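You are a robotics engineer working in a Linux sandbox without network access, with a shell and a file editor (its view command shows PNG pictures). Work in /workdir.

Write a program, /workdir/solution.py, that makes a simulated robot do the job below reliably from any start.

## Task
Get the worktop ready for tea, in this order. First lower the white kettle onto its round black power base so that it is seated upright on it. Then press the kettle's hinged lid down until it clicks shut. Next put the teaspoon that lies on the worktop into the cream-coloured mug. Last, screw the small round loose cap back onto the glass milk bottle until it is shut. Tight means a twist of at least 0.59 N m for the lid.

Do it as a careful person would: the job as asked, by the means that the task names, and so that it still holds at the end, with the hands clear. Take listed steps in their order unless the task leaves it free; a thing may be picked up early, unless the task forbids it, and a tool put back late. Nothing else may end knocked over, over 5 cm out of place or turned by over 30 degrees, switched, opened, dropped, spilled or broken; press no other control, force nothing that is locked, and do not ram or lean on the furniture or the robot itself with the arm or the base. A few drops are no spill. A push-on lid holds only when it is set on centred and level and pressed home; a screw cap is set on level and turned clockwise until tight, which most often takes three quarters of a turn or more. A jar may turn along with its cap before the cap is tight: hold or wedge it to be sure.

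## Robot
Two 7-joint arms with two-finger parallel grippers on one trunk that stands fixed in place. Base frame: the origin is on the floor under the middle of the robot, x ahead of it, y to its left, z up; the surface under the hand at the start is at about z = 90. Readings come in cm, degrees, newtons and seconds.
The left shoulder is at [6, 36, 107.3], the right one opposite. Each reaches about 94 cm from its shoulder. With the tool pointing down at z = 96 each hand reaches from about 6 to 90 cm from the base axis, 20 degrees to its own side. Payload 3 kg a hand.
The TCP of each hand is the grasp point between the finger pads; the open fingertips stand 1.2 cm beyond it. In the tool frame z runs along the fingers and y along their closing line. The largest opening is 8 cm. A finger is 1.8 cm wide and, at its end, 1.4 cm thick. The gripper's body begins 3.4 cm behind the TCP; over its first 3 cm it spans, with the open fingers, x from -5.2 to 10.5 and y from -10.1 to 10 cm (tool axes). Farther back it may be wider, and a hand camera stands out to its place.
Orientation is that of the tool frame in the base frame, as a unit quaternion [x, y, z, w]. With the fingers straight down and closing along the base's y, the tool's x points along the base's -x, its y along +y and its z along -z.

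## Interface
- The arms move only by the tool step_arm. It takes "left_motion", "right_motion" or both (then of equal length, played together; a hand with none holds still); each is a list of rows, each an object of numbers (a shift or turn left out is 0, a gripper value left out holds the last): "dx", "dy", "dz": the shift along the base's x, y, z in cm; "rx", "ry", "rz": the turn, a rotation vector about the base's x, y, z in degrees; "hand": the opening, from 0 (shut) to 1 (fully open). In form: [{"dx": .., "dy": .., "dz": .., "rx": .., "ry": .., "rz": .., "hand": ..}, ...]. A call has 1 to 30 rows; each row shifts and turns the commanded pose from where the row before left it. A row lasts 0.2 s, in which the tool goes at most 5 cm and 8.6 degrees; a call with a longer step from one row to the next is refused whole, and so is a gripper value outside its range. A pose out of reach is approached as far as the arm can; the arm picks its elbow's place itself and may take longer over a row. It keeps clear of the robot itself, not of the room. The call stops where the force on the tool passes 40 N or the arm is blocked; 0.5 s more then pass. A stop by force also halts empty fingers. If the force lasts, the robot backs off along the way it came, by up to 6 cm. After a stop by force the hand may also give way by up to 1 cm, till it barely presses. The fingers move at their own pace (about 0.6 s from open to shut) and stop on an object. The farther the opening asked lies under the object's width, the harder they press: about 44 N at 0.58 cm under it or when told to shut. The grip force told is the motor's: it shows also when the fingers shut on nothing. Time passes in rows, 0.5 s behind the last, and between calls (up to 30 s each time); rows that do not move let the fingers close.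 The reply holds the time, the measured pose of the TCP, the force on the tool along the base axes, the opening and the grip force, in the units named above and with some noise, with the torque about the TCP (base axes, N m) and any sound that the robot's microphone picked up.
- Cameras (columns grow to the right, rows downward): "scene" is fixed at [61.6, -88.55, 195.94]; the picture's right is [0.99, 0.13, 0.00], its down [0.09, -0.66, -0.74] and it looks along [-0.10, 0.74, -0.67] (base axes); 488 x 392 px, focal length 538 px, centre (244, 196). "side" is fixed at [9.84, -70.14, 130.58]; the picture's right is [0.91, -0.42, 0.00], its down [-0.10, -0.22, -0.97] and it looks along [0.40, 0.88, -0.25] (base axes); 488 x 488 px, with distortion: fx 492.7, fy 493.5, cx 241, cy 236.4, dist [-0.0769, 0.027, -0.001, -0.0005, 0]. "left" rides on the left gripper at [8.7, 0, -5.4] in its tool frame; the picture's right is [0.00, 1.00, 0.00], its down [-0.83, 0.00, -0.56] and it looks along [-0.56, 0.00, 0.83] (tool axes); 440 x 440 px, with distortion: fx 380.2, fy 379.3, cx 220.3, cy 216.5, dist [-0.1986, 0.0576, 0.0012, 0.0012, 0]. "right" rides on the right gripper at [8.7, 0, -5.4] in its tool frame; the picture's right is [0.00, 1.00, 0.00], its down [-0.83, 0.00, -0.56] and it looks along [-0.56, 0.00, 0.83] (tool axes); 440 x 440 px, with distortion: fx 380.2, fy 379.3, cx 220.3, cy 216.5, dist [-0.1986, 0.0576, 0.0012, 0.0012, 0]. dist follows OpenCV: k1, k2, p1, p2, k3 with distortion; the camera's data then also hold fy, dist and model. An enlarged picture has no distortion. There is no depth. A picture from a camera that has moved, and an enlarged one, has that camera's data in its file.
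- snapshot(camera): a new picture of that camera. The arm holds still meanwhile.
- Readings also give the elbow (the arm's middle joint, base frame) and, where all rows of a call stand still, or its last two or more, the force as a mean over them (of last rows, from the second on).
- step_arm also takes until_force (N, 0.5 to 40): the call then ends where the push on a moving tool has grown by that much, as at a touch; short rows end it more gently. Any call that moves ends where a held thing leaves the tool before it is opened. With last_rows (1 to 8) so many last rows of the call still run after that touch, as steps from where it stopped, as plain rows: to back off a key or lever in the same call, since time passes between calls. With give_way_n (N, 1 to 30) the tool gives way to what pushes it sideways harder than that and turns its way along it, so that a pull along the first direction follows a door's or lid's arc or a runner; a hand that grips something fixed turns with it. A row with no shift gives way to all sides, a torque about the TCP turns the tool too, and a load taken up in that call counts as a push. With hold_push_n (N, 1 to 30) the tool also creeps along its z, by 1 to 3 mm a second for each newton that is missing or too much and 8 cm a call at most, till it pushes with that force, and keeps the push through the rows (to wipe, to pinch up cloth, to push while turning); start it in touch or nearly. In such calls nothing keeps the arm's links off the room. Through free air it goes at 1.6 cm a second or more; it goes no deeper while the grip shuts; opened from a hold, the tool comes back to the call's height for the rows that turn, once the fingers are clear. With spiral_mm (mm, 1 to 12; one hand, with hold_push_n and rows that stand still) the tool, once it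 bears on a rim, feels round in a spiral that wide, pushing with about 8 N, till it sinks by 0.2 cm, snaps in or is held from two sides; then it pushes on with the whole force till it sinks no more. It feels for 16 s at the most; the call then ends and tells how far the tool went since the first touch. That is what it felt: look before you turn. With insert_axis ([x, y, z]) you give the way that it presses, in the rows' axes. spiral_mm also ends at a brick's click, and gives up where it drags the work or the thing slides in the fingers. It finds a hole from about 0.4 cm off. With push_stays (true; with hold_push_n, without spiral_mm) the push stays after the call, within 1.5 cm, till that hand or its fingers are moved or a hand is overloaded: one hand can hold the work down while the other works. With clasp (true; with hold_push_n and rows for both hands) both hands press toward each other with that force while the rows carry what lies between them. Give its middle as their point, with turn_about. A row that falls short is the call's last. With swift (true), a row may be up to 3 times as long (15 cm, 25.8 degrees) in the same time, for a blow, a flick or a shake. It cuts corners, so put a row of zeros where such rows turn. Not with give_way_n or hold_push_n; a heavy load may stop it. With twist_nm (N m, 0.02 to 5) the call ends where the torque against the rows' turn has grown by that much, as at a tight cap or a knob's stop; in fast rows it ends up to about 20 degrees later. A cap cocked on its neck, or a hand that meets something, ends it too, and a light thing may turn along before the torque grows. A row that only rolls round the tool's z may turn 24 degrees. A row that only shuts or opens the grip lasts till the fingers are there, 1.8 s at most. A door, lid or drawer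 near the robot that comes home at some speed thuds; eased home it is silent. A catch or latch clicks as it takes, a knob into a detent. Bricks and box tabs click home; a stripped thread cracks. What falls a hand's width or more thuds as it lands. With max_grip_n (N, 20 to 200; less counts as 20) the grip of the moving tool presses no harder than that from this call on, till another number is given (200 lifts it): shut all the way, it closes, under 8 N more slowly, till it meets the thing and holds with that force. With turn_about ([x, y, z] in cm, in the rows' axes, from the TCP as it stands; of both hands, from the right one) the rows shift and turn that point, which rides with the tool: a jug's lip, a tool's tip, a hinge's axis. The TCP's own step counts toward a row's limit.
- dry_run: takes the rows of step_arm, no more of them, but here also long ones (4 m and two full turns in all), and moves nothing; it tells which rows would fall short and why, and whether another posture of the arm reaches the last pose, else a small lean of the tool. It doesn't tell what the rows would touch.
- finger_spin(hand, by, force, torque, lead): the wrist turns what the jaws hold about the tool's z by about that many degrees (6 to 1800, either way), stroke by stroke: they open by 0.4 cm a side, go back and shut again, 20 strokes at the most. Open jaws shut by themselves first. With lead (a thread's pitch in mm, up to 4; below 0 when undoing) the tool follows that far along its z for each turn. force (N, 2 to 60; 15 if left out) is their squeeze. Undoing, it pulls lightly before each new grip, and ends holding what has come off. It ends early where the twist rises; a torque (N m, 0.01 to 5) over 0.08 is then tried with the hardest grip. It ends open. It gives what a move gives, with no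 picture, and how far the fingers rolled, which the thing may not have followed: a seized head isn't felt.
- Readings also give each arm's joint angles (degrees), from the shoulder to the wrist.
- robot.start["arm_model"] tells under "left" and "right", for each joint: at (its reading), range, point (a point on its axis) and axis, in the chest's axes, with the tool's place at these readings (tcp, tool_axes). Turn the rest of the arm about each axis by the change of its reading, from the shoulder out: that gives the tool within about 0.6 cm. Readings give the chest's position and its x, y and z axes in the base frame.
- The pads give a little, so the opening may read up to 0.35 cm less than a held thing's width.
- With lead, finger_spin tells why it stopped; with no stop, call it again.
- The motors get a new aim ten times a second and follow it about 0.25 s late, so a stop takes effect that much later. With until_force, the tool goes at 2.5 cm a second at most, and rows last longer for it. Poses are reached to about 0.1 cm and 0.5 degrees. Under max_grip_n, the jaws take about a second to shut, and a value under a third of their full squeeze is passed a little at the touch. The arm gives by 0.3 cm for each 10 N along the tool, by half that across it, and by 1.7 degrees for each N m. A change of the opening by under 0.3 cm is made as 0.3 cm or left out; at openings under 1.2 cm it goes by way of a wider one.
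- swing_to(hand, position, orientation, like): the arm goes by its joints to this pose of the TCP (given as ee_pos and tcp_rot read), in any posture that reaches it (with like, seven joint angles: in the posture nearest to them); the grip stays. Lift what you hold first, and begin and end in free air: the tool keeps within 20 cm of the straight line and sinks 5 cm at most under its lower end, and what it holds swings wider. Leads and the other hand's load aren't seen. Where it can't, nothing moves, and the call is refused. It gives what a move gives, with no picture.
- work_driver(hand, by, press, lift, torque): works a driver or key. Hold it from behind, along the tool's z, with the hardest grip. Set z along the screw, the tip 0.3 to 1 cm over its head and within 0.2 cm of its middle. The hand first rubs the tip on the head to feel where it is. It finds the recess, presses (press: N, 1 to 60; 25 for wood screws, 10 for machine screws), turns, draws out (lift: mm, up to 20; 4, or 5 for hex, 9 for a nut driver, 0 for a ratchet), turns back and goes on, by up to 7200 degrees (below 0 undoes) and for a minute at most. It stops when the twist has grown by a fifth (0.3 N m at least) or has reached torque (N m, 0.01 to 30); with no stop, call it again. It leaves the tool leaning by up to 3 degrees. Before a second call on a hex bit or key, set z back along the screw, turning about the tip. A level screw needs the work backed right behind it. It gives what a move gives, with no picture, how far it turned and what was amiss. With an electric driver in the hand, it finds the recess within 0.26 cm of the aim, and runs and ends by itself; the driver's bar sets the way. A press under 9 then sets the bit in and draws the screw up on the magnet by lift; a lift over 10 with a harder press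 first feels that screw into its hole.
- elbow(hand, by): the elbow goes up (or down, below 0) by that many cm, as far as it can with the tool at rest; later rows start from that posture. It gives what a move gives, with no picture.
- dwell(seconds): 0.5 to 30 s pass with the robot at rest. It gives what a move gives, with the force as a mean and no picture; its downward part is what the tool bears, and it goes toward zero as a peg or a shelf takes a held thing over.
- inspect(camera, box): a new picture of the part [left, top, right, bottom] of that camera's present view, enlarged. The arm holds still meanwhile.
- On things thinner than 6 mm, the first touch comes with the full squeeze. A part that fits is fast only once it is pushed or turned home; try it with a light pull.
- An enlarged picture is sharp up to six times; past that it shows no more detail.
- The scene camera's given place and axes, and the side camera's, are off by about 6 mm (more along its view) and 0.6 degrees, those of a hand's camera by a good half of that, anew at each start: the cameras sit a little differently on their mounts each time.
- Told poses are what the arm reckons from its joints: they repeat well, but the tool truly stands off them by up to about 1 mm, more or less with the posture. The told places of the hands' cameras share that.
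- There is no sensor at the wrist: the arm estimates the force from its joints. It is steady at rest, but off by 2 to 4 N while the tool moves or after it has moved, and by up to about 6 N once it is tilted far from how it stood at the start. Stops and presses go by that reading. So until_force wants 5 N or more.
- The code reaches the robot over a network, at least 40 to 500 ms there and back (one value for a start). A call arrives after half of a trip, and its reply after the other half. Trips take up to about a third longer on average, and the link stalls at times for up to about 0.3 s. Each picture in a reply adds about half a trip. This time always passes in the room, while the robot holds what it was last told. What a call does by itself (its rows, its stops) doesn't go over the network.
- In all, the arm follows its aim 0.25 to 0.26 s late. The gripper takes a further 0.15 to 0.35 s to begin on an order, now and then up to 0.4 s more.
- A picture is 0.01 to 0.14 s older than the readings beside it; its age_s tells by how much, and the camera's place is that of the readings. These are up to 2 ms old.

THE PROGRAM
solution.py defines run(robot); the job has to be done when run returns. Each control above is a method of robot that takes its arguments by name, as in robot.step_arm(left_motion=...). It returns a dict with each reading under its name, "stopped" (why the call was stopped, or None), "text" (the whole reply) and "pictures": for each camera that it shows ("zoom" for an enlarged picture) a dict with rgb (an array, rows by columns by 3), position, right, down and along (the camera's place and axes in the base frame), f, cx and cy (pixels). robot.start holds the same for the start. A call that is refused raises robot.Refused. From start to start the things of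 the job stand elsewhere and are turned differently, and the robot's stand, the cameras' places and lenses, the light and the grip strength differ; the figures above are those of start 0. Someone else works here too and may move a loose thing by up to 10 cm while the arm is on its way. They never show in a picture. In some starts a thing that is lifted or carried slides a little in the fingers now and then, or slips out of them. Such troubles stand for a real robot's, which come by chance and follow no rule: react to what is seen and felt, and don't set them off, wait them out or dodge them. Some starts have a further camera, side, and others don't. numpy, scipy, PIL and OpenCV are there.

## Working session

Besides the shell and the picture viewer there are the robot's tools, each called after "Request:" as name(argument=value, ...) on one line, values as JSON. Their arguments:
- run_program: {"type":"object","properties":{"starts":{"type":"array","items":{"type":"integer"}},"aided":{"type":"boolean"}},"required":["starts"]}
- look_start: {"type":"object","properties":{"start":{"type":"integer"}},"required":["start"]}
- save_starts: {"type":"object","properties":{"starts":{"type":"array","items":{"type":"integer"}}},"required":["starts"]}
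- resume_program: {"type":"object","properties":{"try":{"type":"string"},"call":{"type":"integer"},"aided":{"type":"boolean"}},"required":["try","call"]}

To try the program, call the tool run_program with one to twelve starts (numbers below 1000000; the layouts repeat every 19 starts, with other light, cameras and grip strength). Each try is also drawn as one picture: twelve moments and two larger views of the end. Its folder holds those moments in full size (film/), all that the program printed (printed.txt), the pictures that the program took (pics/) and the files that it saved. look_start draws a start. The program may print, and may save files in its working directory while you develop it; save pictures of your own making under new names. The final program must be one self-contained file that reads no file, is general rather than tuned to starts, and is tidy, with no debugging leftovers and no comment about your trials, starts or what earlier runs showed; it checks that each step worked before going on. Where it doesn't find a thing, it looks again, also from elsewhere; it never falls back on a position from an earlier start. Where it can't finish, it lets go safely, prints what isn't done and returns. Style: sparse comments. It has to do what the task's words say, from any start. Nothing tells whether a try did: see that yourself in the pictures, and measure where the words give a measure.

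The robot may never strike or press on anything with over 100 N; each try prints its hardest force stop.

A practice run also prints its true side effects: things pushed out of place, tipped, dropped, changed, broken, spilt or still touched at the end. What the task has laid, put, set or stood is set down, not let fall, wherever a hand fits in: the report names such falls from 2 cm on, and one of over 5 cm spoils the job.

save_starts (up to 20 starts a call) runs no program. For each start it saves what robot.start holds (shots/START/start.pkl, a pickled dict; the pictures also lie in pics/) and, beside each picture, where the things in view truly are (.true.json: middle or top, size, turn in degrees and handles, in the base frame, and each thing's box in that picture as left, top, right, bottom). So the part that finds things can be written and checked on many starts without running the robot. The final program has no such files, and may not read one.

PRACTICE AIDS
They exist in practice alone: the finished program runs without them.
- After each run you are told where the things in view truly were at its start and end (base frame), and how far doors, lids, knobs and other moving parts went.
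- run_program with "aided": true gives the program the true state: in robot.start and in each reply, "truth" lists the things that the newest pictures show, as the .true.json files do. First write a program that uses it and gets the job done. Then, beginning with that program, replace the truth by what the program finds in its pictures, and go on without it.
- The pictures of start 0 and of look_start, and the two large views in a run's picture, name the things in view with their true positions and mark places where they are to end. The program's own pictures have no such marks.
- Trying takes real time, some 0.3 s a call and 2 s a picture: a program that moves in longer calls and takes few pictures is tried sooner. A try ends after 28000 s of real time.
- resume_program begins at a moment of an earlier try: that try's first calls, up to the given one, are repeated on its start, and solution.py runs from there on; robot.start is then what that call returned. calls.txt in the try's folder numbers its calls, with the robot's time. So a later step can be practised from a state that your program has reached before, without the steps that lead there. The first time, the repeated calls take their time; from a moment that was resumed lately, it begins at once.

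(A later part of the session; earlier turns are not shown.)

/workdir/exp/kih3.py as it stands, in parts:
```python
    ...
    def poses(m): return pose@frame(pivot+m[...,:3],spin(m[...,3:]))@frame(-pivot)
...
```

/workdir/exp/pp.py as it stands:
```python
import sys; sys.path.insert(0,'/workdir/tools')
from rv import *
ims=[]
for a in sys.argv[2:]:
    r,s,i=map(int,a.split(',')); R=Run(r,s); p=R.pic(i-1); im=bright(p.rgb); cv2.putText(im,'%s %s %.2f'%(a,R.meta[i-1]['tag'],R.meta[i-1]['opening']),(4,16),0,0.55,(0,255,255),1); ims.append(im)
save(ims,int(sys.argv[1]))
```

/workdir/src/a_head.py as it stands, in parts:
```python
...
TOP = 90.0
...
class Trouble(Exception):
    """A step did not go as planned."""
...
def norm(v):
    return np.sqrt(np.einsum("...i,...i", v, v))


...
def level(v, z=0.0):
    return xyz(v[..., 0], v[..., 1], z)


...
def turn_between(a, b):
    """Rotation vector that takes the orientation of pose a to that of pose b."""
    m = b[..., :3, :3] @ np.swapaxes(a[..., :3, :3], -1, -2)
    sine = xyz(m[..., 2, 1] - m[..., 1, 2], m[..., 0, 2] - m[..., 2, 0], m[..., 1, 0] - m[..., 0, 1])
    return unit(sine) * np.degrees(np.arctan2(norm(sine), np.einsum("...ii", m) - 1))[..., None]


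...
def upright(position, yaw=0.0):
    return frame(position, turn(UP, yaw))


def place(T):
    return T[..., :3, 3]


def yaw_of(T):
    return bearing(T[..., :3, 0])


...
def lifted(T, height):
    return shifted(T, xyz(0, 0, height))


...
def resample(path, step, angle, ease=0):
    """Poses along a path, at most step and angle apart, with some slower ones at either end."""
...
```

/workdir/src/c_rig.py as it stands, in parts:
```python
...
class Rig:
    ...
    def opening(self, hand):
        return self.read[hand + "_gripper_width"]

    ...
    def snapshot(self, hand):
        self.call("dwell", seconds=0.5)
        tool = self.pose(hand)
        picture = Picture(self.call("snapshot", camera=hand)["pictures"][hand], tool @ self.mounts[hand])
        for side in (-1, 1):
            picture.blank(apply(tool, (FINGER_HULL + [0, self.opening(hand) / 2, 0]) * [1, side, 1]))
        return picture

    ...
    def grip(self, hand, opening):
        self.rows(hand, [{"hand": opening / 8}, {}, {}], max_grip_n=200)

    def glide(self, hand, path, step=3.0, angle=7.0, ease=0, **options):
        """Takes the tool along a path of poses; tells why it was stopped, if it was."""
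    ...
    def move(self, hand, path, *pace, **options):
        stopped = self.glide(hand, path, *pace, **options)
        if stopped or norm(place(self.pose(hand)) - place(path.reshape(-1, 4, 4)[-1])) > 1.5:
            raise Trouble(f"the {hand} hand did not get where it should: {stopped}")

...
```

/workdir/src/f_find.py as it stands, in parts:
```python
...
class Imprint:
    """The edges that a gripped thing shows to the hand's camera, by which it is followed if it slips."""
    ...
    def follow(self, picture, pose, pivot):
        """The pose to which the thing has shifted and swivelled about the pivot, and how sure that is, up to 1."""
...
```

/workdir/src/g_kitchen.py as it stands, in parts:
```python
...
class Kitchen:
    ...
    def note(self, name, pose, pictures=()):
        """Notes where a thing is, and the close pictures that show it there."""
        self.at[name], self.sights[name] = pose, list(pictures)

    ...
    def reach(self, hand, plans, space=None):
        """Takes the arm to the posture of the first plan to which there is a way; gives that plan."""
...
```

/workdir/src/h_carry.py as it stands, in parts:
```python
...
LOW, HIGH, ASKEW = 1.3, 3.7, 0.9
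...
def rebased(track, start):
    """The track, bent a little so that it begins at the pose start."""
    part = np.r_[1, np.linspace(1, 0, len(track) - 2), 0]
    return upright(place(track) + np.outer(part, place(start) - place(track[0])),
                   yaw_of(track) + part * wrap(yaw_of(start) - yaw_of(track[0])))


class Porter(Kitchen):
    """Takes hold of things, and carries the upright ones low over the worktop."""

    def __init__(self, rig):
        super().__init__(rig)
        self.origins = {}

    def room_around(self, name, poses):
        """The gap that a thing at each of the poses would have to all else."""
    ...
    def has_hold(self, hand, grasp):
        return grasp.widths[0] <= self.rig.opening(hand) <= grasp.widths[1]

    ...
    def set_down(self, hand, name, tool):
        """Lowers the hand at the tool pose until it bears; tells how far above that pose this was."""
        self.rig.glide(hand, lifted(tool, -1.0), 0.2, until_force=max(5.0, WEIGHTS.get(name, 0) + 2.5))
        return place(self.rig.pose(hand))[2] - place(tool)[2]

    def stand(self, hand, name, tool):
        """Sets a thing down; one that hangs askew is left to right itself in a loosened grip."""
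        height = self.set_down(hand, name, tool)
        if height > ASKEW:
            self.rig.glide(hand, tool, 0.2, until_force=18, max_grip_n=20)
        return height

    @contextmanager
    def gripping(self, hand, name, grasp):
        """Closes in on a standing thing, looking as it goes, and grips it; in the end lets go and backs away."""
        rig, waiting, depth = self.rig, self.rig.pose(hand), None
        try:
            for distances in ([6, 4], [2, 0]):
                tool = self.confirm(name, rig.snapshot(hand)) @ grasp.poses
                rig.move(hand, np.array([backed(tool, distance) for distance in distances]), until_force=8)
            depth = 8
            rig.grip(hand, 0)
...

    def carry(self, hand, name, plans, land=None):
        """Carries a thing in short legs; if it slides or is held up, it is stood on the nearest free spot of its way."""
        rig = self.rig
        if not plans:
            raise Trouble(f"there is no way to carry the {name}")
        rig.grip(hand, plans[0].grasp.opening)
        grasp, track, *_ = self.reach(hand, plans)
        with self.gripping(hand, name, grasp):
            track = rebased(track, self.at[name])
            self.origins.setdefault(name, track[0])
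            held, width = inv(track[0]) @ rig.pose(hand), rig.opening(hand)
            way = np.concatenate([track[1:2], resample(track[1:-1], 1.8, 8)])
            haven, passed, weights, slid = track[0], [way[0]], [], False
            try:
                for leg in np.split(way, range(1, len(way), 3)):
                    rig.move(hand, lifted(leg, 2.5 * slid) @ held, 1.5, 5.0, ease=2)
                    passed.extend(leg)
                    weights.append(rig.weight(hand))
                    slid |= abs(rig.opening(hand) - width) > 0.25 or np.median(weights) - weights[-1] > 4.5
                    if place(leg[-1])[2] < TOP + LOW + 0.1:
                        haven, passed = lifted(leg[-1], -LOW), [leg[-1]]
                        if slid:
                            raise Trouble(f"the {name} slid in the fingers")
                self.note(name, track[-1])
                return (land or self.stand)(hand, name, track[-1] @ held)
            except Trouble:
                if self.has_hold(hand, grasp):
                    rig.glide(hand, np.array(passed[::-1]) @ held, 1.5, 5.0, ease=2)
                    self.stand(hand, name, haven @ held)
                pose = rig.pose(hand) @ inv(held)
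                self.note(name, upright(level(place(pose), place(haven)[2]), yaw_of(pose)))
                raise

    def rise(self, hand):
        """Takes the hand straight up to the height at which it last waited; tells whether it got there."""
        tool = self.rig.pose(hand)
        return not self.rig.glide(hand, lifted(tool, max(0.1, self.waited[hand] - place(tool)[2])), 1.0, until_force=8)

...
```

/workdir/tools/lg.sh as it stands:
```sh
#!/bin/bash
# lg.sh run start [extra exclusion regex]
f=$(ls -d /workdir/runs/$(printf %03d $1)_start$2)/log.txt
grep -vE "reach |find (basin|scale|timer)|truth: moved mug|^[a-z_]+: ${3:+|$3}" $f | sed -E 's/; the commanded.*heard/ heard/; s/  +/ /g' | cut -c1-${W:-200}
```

```bash
cd /workdir && W=210 tools/lg.sh 26 16 "find (kettle|base|mug|bottle|cap)" | awk '/===== put_spoon/{f=1} f' | head -40; W=210 tools/lg.sh 26 17 "find (kettle|base|mug|bottle|cap)" | awk '/===== put_spoon/{f=1} /===== cap/{exit} f' | head -40
```

```text
[104.9 #63 p13] ===== put_spoon
[122.4 #80 p18] find spoon 0.50 err [-0.34 -0.03 0. ] yaw 0.5 tilt 0
[133.2 #82 p18] surveyed; room [104.76 56.26 90. ] -0.04239419996968698 None
[143.0 #90 p20] find spoon 0.47 err [-0.24 -0.01 0. ] yaw 0.5 tilt 0
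[159.1 #97 p21] confirm spoon 0.43 err [-0.06 -0.08 0. ] yaw 0.7 tilt 0
[165.9 #99 p21] set_down left -0.05 [2.1, -2.1, 2.2] [0.23, 0.2, 0.09] 3.0
[168.2 #101 p21] grip left 0.69 43.0 [ 38.82 -10.47 91.64]
[170.9 #102 p21] step_arm stopped: stopped in row 5 (left hand): the held thing left the tool heard: None
[175.4 #104 p21] TROUBLE the spoon does not come free
[175.4 #104 p21] ===== put_spoon
[194.4 #121 p26] find spoon 0.30 err [-0.28 -0.19 0.1 ] yaw 0.5 tilt 5
[204.8 #123 p26] surveyed; room [104.8 56.16 90. ] -0.37661958046266736 None
[214.5 #131 p28] find spoon 0.50 err [-0.09 -0.2 0.1 ] yaw -0.1 tilt 5
[231.7 #138 p29] confirm spoon 0.47 err [-0.09 -0.11 0.1 ] yaw 0.7 tilt 5
[238.4 #140 p29] set_down left -0.04 [0.0, -0.4, 2.0] [0.05, -0.02, 0.11] 3.0
[241.1 #142 p29] grip left 0.78 43.0 [ 36.47 -10.79 91.66]
[248.1 #144 p29] swing_to stopped: stopped (left hand): the held thing left the tool heard: None
[250.4 #146 p29] TROUBLE the left arm left its way: stopped (left hand): the held thing left the tool; the commanded pose is now the measured one
[250.4 #146 p29] ===== put_spoon
[270.0 #163 p34] find spoon 0.22 err [ 1.85 -4.26 7. ] yaw 68.5 tilt 42 XXX
[290.9 #178 p39] find spoon 0.28 err [ 1.91 -4.64 7. ] yaw 73.6 tilt 42 XXX
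[301.3 #180 p39] surveyed; room [104.91 56.66 90. ] -0.28112661460753013 None
[309.9 #188 p41] find spoon 0.21 err [1.51 5.61 7. ] yaw -86.5 tilt 42 XXX
[313.2 #191 p42] find spoon 0.22 err [ 1.86 -3.75 7. ] yaw 71.4 tilt 42 XXX
[316.9 #194 p43] find spoon 0.20 err [ 1.64 -3.58 7. ] yaw 73.3 tilt 42 XXX
[316.9 #194 p43] TROUBLE the spoon is no longer where it was
[316.9 #194 p43] ===== put_spoon
[334.8 #211 p48] find spoon 0.16 err [ 1.66 -3.42 7. ] yaw 63.4 tilt 42 XXX
[356.5 #226 p53] find spoon 0.20 err [51.96 28.48 7. ] yaw 83.8 tilt 42 XXX
[380.8 #242 p58] find spoon 0.19 err [51.99 28.53 7. ] yaw 83.8 tilt 42 XXX
[390.8 #244 p58] surveyed; room [104.76 56.71 90. ] -0.1378871658248243 None
[396.2 #250 p60] spoon_in_mug 0.06
[399.6 #253 p61] spoon_in_mug 0.05
[402.8 #256 p62] spoon_in_mug 0.05
[402.8 #256 p62] TROUBLE the spoon is not in the mug
[402.8 #256 p62] ===== put_spoon
[423.0 #273 p67] find spoon 0.25 err [2.2 4.15 7. ] yaw -88.8 tilt 42 XXX
[434.8 #275 p67] surveyed; room [104.76 56.86 90. ] 0.053098765885450164 None
[445.4 #283 p69] find spoon 0.05 err [10.46 16.67 7. ] yaw -133.9 tilt 42 XXX
[449.1 #286 p70] find spoon 0.11 err [ 1.22 -3.18 7. ] yaw 72.2 tilt 42 XXX
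[155.6 #74 p13] ===== put_spoon
[183.0 #91 p18] find spoon 0.39 err [-0.42 0.35 0. ] yaw 0.6 tilt 0
[195.0 #93 p18] surveyed; room [103.97 57.38 90. ] 0.23605627315890212 None
[207.9 #101 p20] find spoon 0.45 err [-0.35 -0.05 0. ] yaw -0.8 tilt 0
[224.8 #107 p21] confirm spoon 0.36 err [-0.08 0. 0. ] yaw 0.2 tilt 0
[232.9 #109 p21] set_down left -0.02 [-0.3, 0.8, 1.2] [-0.1, 0.01, 0.15] 3.01
[236.3 #111 p21] grip left 0.43 41.2 [ 42.41 -10.03 91.67]
[249.0 #117 p22] spoon_in_hand 0.24 rolled False pitch 54 shift [-1. 0. 0.] centre [ 42.22 1.39 109.81] ([43.9, 3.0, 113.3], 73)
[256.0 #122 p23] spoon_in_hand 0.20 rolled False pitch 4 shift [0.4 0. 0. ] centre [ 45.01 4.76 109.92] ([44.5, 4.6, 113.6], 28)
[261.0 #126 p24] spoon_in_hand 0.25 rolled False pitch 4 shift [-1.4 0. 0. ] centre [ 45.2 4.79 108.13] ([44.6, 4.7, 113.1], 24)
[266.1 #130 p25] spoon_in_hand 0.14 rolled False pitch 2 shift [0.2 0. 0. ] centre [ 44.93 4.77 109.62] ([44.0, 4.7, 114.3], 19)
[281.2 #134 p25] step_arm stopped: stopped in row 20 (left hand): the force on the tool changed by as much as was asked heard: None
[288.6 #136 p25] TROUBLE the spoon does not sit well in the fingers
[288.6 #136 p25] ===== put_spoon
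[313.1 #152 p30] find spoon 0.48 err [-0.59 0.01 0.1 ] yaw -2.1 tilt 5
[325.1 #154 p30] surveyed; room [103.98 57.08 90. ] 0.09281682437619637 None
[339.7 #163 p32] find spoon 0.49 err [-0.41 -0.07 0.1 ] yaw -1.0 tilt 5
[359.7 #170 p33] confirm spoon 0.47 err [0.21 0.02 0.1 ] yaw 1.3 tilt 5
[368.6 #172 p33] set_down left 0.01 [0.3, 2.4, 1.2] [-0.29, 0.0, 0.2] 3.01
[371.9 #174 p33] grip left 0.68 40.8 [ 39.4 -13.38 91.64]
[385.7 #181 p34] spoon_in_hand 0.38 rolled False pitch 4 shift [0.2 0. 0. ] centre [ 44.74 4.66 109.4 ] ([44.6, 4.5, 109.3], 72)
[393.5 #184 p35] spoon_in_hand -0.04 rolled False pitch 2 shift [-0.2 0. 0. ] centre [44.38 4.36 98.25] ([44.0, 4.1, 98.3], 72)
[396.8 #185 p35] set_down left 0.40 [1.1, -0.4, 2.4] [0.14, -0.36, -0.23] 0.68
[405.4 #190 p36] spoon_in_mug 0.35
[409.5 #193 p37] spoon_in_mug 0.15
[413.2 #196 p38] spoon_in_mug 0.30
[413.2 #196 p38] TROUBLE the spoon is not in the mug
[413.2 #196 p38] ===== put_spoon
[439.0 #212 p43] find spoon 0.12 err [18.45 52.84 -0.4 ] yaw -35.7 tilt 69 XXX
[466.9 #227 p48] find spoon 0.11 err [60.35 23.84 -0.4 ] yaw 72.0 tilt 69 XXX
[494.0 #242 p53] find spoon 0.12 err [60.36 23.43 -0.4 ] yaw 71.8 tilt 69 XXX
[507.3 #244 p53] surveyed; room [104.63 57.28 90. ] 0.04507034144862779 None
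[515.2 #250 p55] spoon_in_mug 0.46
```

```bash
cd /workdir && python3 exp/pp.py 4 26,16,21 26,16,22 26,16,23 26,16,30 26,16,31 26,16,32 26,16,41 26,16,42; cat exp/sih.py | head -40
```

```text
import sys; sys.path.insert(0,'/workdir/tools')
from rv import *
KEEL=stroke([(x,0,z) for x,z in ((1.0,1.1),(1.6,1.12),(2.1,1.0),(2.45,0.65),(2.9,0.33),(3.6,0.08),(4.6,-0.02),(5.7,0.15),(6.5,0.55),(6.95,0.95))],0.12)
def sih(picture,tool,held,rolled,slope=9):
    pitches, slides = (grid.ravel() for grid in np.meshgrid(np.arange(-10, 90, 2.0), np.arange(-0.4, 2.1, 0.2)))
    helds, out = frame(xyz(-slides, 0, 0)) @ held @ frame(axes=turn(LEFT, pitches)), []
    C=np.vstack([SPOON_BOWL,KEEL,KEEL])
    for roll in (-90,90):
      for slope in (5,7,9,11):
        S=inv(helds) @ frame(SPOON_GRIP, turn(AHEAD, roll) @ turn(LEFT, slope)) @ frame(-SPOON_GRIP)
        total, seen = alignment(picture, tool@S, C[:, :3], C[:, 3:6], 1.4)
        sc=total/(seen+12); k=np.argmax(sc); out.append((sc[k],roll,slope,pitches[k],slides[k],tool@S[k]))
    return sorted(out,key=lambda o:-o[0]),C
ims=[]
for r,s,i,j in [(18,4,29,28),(25,4,29,28)]:
    R=Run(r,s); p=R.pic(i); 
    t=R.things(i)['teaspoon']; print(t)
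    if r==18: T0=np.array(R.meta[j]['tool']); sp=R.truth(j-1)['spoon']; held=inv(sp)@T0
    else:
        sp=R.truth(j)['spoon']; T0=np.array(R.meta[j]['tool']); h=inv(sp)@T0; lean=np.degrees(np.arccos(-h[2,2])); held=spoon_grips(-3.6,lean)
    print(held)
    out,C=sih(p,p.tool,held,True)
    for o in out[:5]: print(np.array(o[:5]),apply(o[5],[0,0,0.6]))
    im=cv2.resize(bright(p.rgb),None,fx=2,fy=2); overlay(None,p.pixels(apply(out[0][5],C[:,:3])),2,im=im); ims.append(im)
save(ims,2)
```

View /workdir/viz/a.png

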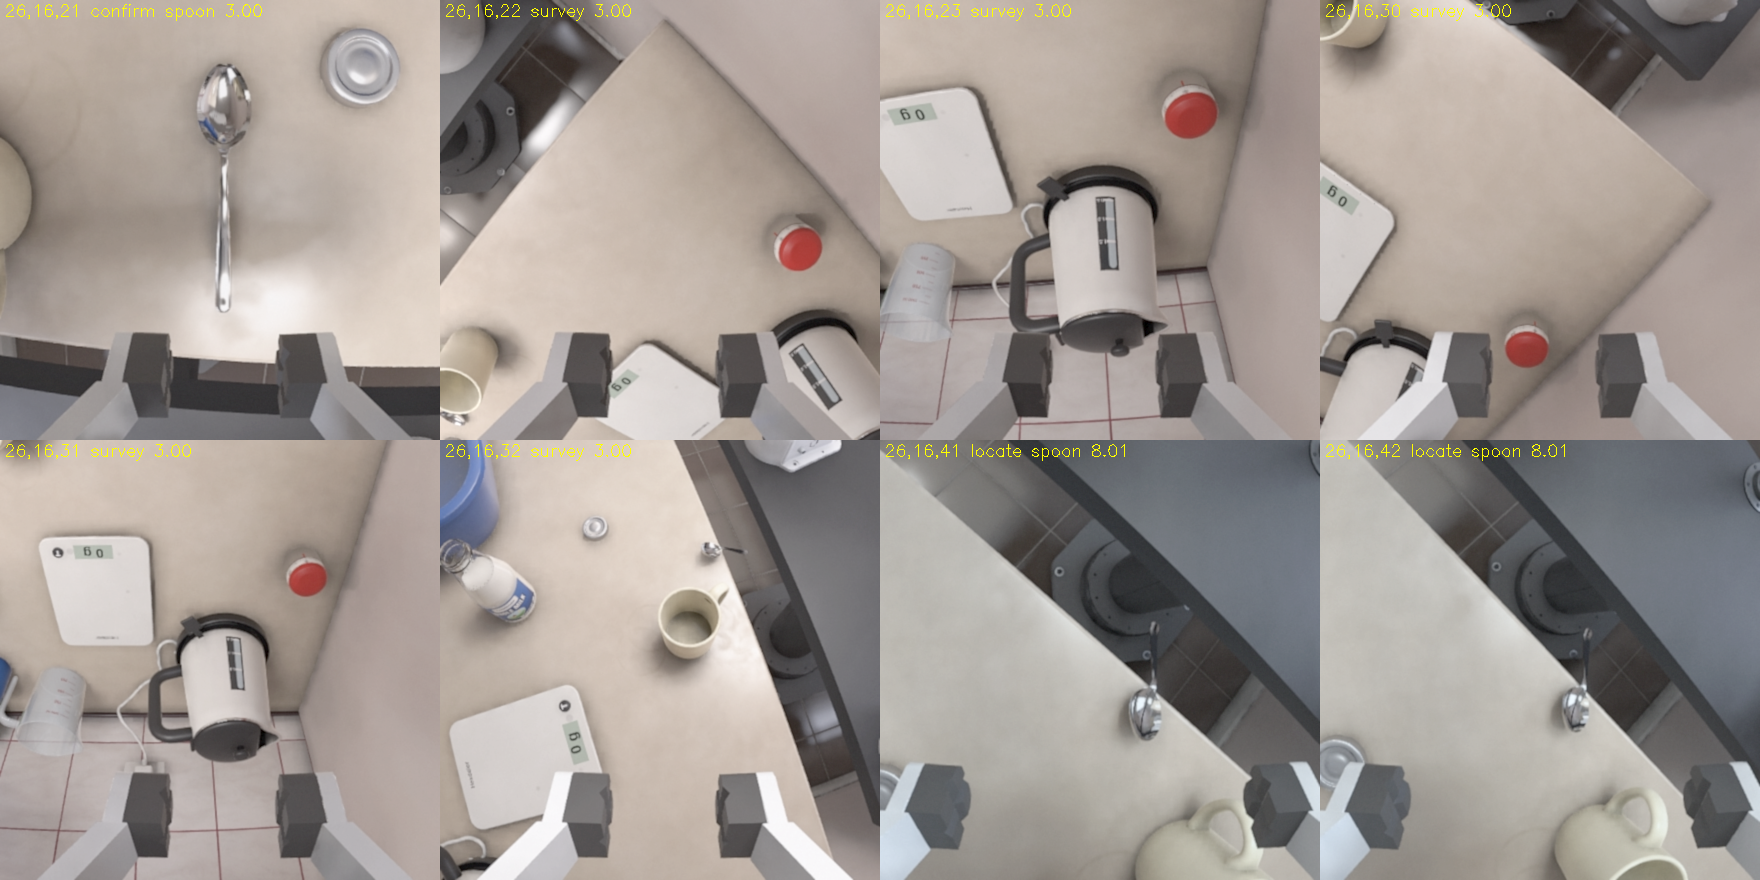

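```bash
cd /workdir && cp -r src old/src_034 && python3 - <<'EOF'
s=open('src/h_carry.py').read()

s=s.replace('''class Porter(Kitchen):''','''class Load:
    """A standing thing that a hand has just gripped. If its kind is given, the hand's camera keeps watch on it."""

    def __init__(self, rig, hand, pose, kind=None):
        self.rig, self.hand, self.width = rig, hand, rig.opening(hand)
        self.imprint = kind and Imprint(rig.snapshot(hand), kind, pose)
        self.held = self.first = inv(pose) @ rig.pose(hand)

    def pose(self):
        return self.rig.pose(self.hand) @ inv(self.held)

    def is_fast(self):
        """Allows for what the thing has slipped in the fingers; tells whether that is little."""
        if self.imprint:
            pose, share = self.imprint.follow(self.rig.snapshot(self.hand), self.pose(), place(self.held))
            if share < 0.55:
                return False
            if norm(place(pose) - place(self.pose())) > 0.4:
                self.held = inv(pose) @ self.rig.pose(self.hand)
        return abs(self.rig.opening(self.hand) - self.width) < 0.3 and norm(turn_between(self.first, self.held)) < 8

    def take(self, poses):
        """Takes the thing through the poses and to the last one, even if it slips; tells whether it is still fast."""
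        self.rig.move(self.hand, poses @ self.held, 1.5, 5.0, ease=2)
        fast = self.is_fast()
        if norm(place(self.pose()) - place(poses[-1])) > 0.4:
            self.rig.move(self.hand, poses[-1] @ self.held, 0.5, 2.0)
        return fast


class Porter(Kitchen):''')

old=s[s.index("    def stand(self, hand, name, tool):"):s.index("    @contextmanager\n    def gripping")]
s=s.replace(old,'''    def stand(self, hand, name, tool):
        """Sets a thing down; one that hangs askew is left to right itself between loosened fingers."""
        if self.set_down(hand, name, tool) > ASKEW:
            self.rig.grip(hand, self.rig.opening(hand) + 0.8)
            self.rig.glide(hand, tool, 0.2, until_force=12)

''')

old=s[s.index("    def carry(self, hand, name, plans, land=None):"):s.index("    def rise(self, hand):")]
s=s.replace(old,'''    def carry(self, hand, name, plans, land=None):
        """Carries a thing in short legs; if it slips or is held up, it is stood on the last free spot of its way."""
        if not plans:
            raise Trouble(f"there is no way to carry the {name}")
        self.rig.grip(hand, plans[0].grasp.opening)
        grasp, track, *_ = self.reach(hand, plans)
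        with self.gripping(hand, name, grasp):
            track = rebased(track, self.at[name])
            self.origins.setdefault(name, track[0])
            load = Load(self.rig, hand, track[0], self.kinds[name] if grasp.watched else None)
            way = np.concatenate([track[1:2], resample(track[1:-1], 1.8, 8)])
            haven, passed = track[0], [way[0]]
            try:
                for leg in np.split(way, range(1, len(way), 3)):
                    fast = load.take(leg)
                    passed.extend(leg)
                    if place(leg[-1])[2] < TOP + LOW + 0.1:
                        haven, passed = lifted(leg[-1], -LOW), [leg[-1]]
                    if not fast:
                        raise Trouble(f"the {name} slid in the fingers")
                (land or self.stand)(hand, name, track[-1] @ load.held)
                self.note(name, track[-1])
            except Trouble:
                if self.has_hold(hand, grasp):
                    with suppress(Trouble):
                        for pose in passed[::-3] + passed[:1]:
                            load.take(pose[None])
                    self.stand(hand, name, upright(level(place(load.pose()), place(haven)[2]), yaw_of(load.pose())) @ load.held)
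                self.note(name, upright(level(place(load.pose()), place(haven)[2]), yaw_of(load.pose())))
                raise

''')
open('src/h_carry.py','w').write(s)
EOF
```

```text
(no output)
```

```bash
cd /workdir; ls src; wc -l src/*; cat src/h_carry.py
```

```text
a_head.py
b_arm.py
c_rig.py
d_picture.py
e_things.py
f_find.py
g_kitchen.py
h_carry.py
i_job.py
  161 src/a_head.py
  267 src/b_arm.py
  103 src/c_rig.py
  131 src/d_picture.py
  162 src/e_things.py
  194 src/f_find.py
  137 src/g_kitchen.py
  219 src/h_carry.py
  403 src/i_job.py
 1777 total


# ---------------------------------------------------------------- picking up and carrying

# Tool poses in the thing's frame, the opening to come with, and the range of widths that mean a hold.
Grasp = namedtuple("Grasp", "poses opening widths")
Carry = namedtuple("Carry", "grasp track posture score")
LOW, HIGH, ASKEW = 1.3, 3.7, 0.9
WEIGHTS = {"kettle": 10.8, "bottle": 4.0}


def by_handle(n):
    """Over and under the straight top of the handle, short of the bend that would make the kettle nod."""
    skew = RNG.choice([-1, 1], n) * draw(52, 75, n)
    bar = frame(xyz(9.6 - 0.9 / np.sin(np.radians(np.abs(skew))), 0, 17.98), turn(LEFT, -1))
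    return Grasp(bar @ backed(tool_pose((0, 0, 0), 180 + skew, 90, RNG.choice([-90, 90], n)), 0.3), 4.6, (1.9, 3.1))


def by_rim(n):
    side = RNG.choice([-1, 1], n)
    poses = tool_pose(xyz(0, 6.05 * side, 17.9), 0, draw(-5, 30, n), RNG.choice([0, 180], n))
    return Grasp(frame(place(poses), turn(AHEAD, 5 * side) @ poses[:, :3, :3]), 4.0, (0.1, 1.0))


def by_neck(n):
    return Grasp(tool_pose((0, 0, 16), draw(0, 360, n), draw(35, 75, n), RNG.choice([0, 180], n)), 7.0, (3.2, 4.9))


def either_way(swing):
    """Turns of nearly a half circle may go the other way round."""
    swing = wrap(swing)
    return swing - 360 * np.sign(swing) * (np.abs(swing) > draw(110, 250, len(swing)))


def rebased(track, start):
    """The track, bent a little so that it begins at the pose start."""
    part = np.r_[1, np.linspace(1, 0, len(track) - 2), 0]
    return upright(place(track) + np.outer(part, place(start) - place(track[0])),
                   yaw_of(track) + part * wrap(yaw_of(start) - yaw_of(track[0])))


class Load:
    """A standing thing that a hand has just gripped. If its kind is given, the hand's camera keeps watch on it."""

    def __init__(self, rig, hand, pose, kind=None):
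        self.rig, self.hand, self.width = rig, hand, rig.opening(hand)
        self.imprint = kind and Imprint(rig.snapshot(hand), kind, pose)
        self.held = self.first = inv(pose) @ rig.pose(hand)

    def pose(self):
        return self.rig.pose(self.hand) @ inv(self.held)

    def is_fast(self):
        """Allows for what the thing has slipped in the fingers; tells whether that is little."""
        if self.imprint:
            pose, share = self.imprint.follow(self.rig.snapshot(self.hand), self.pose(), place(self.held))
            if share < 0.55:
                return False
            if norm(place(pose) - place(self.pose())) > 0.4:
                self.held = inv(pose) @ self.rig.pose(self.hand)
        return abs(self.rig.opening(self.hand) - self.width) < 0.3 and norm(turn_between(self.first, self.held)) < 8

    def take(self, poses):
        """Takes the thing through the poses and to the last one, even if it slips; tells whether it is still fast."""
        self.rig.move(self.hand, poses @ self.held, 1.5, 5.0, ease=2)
        fast = self.is_fast()
        if norm(place(self.pose()) - place(poses[-1])) > 0.4:
            self.rig.move(self.hand, poses[-1] @ self.held, 0.5, 2.0)
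        return fast


class Porter(Kitchen):
    """Takes hold of things, and carries the upright ones low over the worktop."""

    def __init__(self, rig):
        super().__init__(rig)
        self.origins = {}

    def room_around(self, name, poses):
        """The gap that a thing at each of the poses would have to all else."""
        shell = self.kinds[name].solid.shell
        return (distance_to(self.fixed(name), apply(poses, shell[:, :3])) - shell[:, 3]).min(-1)

    def tracks(self, name, start, goal, swing):
        """Ways for a thing: up, over on a curve while it turns by swing, higher where something lies, and down."""
        n, part = len(swing), np.linspace(0, 1, 12)
        a, b = (np.broadcast_to(point, (n, 3))[:, None] for point in (place(start), goal))
        arch = 4 * part * (1 - part)
        bow = arch * (RNG.normal(0, 0.18, (n, 1)) + RNG.normal(0, 0.15, (n, 1)) * (1 - 2 * part))
        way = level(a + part[:, None] * (b - a) + bow[..., None] * np.cross(UP, b - a), TOP)
        lead = RNG.normal(0, 15 + 0.15 * np.abs(swing)) * self.kinds[name].turns
        yaws = yaw_of(start)[..., None] + swing[:, None] * part + lead[:, None] * arch
        shell = self.kinds[name].solid.shell
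        foot = shell[shell[:, 2] < 3]
        gaps = distance_to(self.placed(name), apply(upright(way, yaws), foot[:, :3])) - foot[:, 3]
        near = ndimage.binary_dilation(gaps.min(-1) < 0.9, [[1, 1, 1]])
        way[..., 2] += np.maximum(np.where(near, HIGH, LOW), RNG.choice([0, 0, 0, 0, HIGH, 7.8, 11], (n, 1)))
        return upright(np.concatenate([a, way, b], 1), np.pad(yaws, ((0, 0), (1, 1)), "edge"))

    def carries(self, hand, name, grasp, track, merit=0.0):
        """Ranks the ways of carrying a thing, one for each pair of a grasp pose and a track."""
        held = track @ grasp.poses[:, None]
        paths = np.concatenate([chain(backed(held[:, 0], 9), (held[:, 0], 3))[:, :-1], held,
                                blend(held[:, -1], backed(held[:, -1], 8), 3)], 1)
        poses, solid = np.pad(track, ((0, 0), (3, 3), (0, 0), (0, 0)), "edge"), self.kinds[name].solid
        space = self.space(hand, name, opening=grasp.opening)
        index = space.passable(paths, Task(solid, poses))[:1500]
        gap = self.room_around(name, track[index, 1:-1])
        fine = gap.min(1) > np.minimum(0.8, gap[:, [0, -1]].min(1).clip(0.1) - 0.3)
        index, gap = index[fine], gap[fine]
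        merit = (np.broadcast_to(merit, len(track))[index] + 0.3 * np.minimum(gap, 3).mean(1) + np.minimum(gap.min(1), 1.5)
                 - 2.0 * (place(track)[index, 1:-1, 2].mean(1) - TOP))
        return [Carry(grasp._replace(poses=grasp.poses[index[k]]), track[index[k]], posture, score)
                for k, posture, score in space.sift(paths[index], Task(solid, poses[index]), merit, tries=1500)]

    def has_hold(self, hand, grasp):
        return grasp.widths[0] <= self.rig.opening(hand) <= grasp.widths[1]

    def check_hold(self, hand, name, grasp):
        if not self.has_hold(hand, grasp):
            raise Trouble(f"the {hand} hand does not hold the {name}")

    def set_down(self, hand, name, tool):
        """Lowers the hand at the tool pose until it bears; tells how far above that pose this was."""
        self.rig.glide(hand, lifted(tool, -1.0), 0.2, until_force=max(5.0, WEIGHTS.get(name, 0) + 2.5))
        return place(self.rig.pose(hand))[2] - place(tool)[2]

    def stand(self, hand, name, tool):
        """Sets a thing down; one that hangs askew is left to right itself between loosened fingers."""
        if self.set_down(hand, name, tool) > ASKEW:
            self.rig.grip(hand, self.rig.opening(hand) + 0.8)
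            self.rig.glide(hand, tool, 0.2, until_force=12)

    @contextmanager
    def gripping(self, hand, name, grasp):
        """Closes in on a standing thing, looking as it goes, and grips it; in the end lets go and backs away."""
        rig, waiting, depth = self.rig, self.rig.pose(hand), None
        try:
            for distances in ([6, 4], [2, 0]):
                tool = self.confirm(name, rig.snapshot(hand)) @ grasp.poses
                rig.move(hand, np.array([backed(tool, distance) for distance in distances]), until_force=8)
            depth = 8
            rig.grip(hand, 0)
            self.check_hold(hand, name, grasp)
            yield
        finally:
            rig.grip(hand, grasp.opening)
            rig.glide(hand, backed(rig.pose(hand), depth) if depth else waiting, 1.5, ease=3)

    def carry(self, hand, name, plans, land=None):
        """Carries a thing in short legs; if it slips or is held up, it is stood on the last free spot of its way."""
        if not plans:
            raise Trouble(f"there is no way to carry the {name}")
        self.rig.grip(hand, plans[0].grasp.opening)
        grasp, track, *_ = self.reach(hand, plans)
        with self.gripping(hand, name, grasp):
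            track = rebased(track, self.at[name])
            self.origins.setdefault(name, track[0])
            load = Load(self.rig, hand, track[0], self.kinds[name] if grasp.watched else None)
            way = np.concatenate([track[1:2], resample(track[1:-1], 1.8, 8)])
            haven, passed = track[0], [way[0]]
            try:
                for leg in np.split(way, range(1, len(way), 3)):
                    fast = load.take(leg)
                    passed.extend(leg)
                    if place(leg[-1])[2] < TOP + LOW + 0.1:
                        haven, passed = lifted(leg[-1], -LOW), [leg[-1]]
                    if not fast:
                        raise Trouble(f"the {name} slid in the fingers")
                (land or self.stand)(hand, name, track[-1] @ load.held)
                self.note(name, track[-1])
            except Trouble:
                if self.has_hold(hand, grasp):
                    with suppress(Trouble):
                        for pose in passed[::-3] + passed[:1]:
                            load.take(pose[None])
                    self.stand(hand, name, upright(level(place(load.pose()), place(haven)[2]), yaw_of(load.pose())) @ load.held)
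                self.note(name, upright(level(place(load.pose()), place(haven)[2]), yaw_of(load.pose())))
                raise

    def rise(self, hand):
        """Takes the hand straight up to the height at which it last waited; tells whether it got there."""
        tool = self.rig.pose(hand)
        return not self.rig.glide(hand, lifted(tool, max(0.1, self.waited[hand] - place(tool)[2])), 1.0, until_force=8)

    def bring(self, hand, name, held, plans):
        """Takes a small thing to a plan's posture, not over the basin or off the worktop; gives that plan."""
        if not self.rise(hand):
            raise Trouble(f"the {name} does not come free")
        shell = self.kinds[name].solid.shell
        pits = [(self.room, BRINK)] + [(pose, OVER_BASIN) for other, pose in self.at.items() if other == "basin"]
        return self.reach(hand, plans, self.space(hand).laden(np.c_[apply(inv(held), shell[:, :3]), shell[:, 3]], pits))

    @contextmanager
    def holding(self, hand, name, grasp, plans):
        """Grips a small flat thing and gives the tool's pose in its frame; after trouble it is laid down again."""
        rig = self.rig
        rig.grip(hand, grasp.opening)
        plan = self.reach(hand, plans)
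        pose, held = self.confirm(name, rig.snapshot(hand)), grasp.poses[plan.index]
        tool = pose @ held
        try:
            rig.move(hand, np.array([lifted(tool, 7), lifted(tool, 0.8)]), until_force=8)
            self.set_down(hand, name, tool)
            rig.move(hand, lifted(rig.pose(hand), 0.12))
            rig.grip(hand, 0)
            self.check_hold(hand, name, grasp)
            del self.at[name]
            yield inv(pose) @ rig.pose(hand)
        except Trouble:
            if self.has_hold(hand, grasp):
                with suppress(Trouble):
                    self.bring(hand, name, held, [plan])
                    self.note(name, pose)
                here = rig.pose(hand)
                rig.glide(hand, lifted(here, place(tool)[2] - 0.5 - place(here)[2]), 0.3, until_force=5)
            rig.grip(hand, grasp.opening)
            self.rise(hand)
            raise
```

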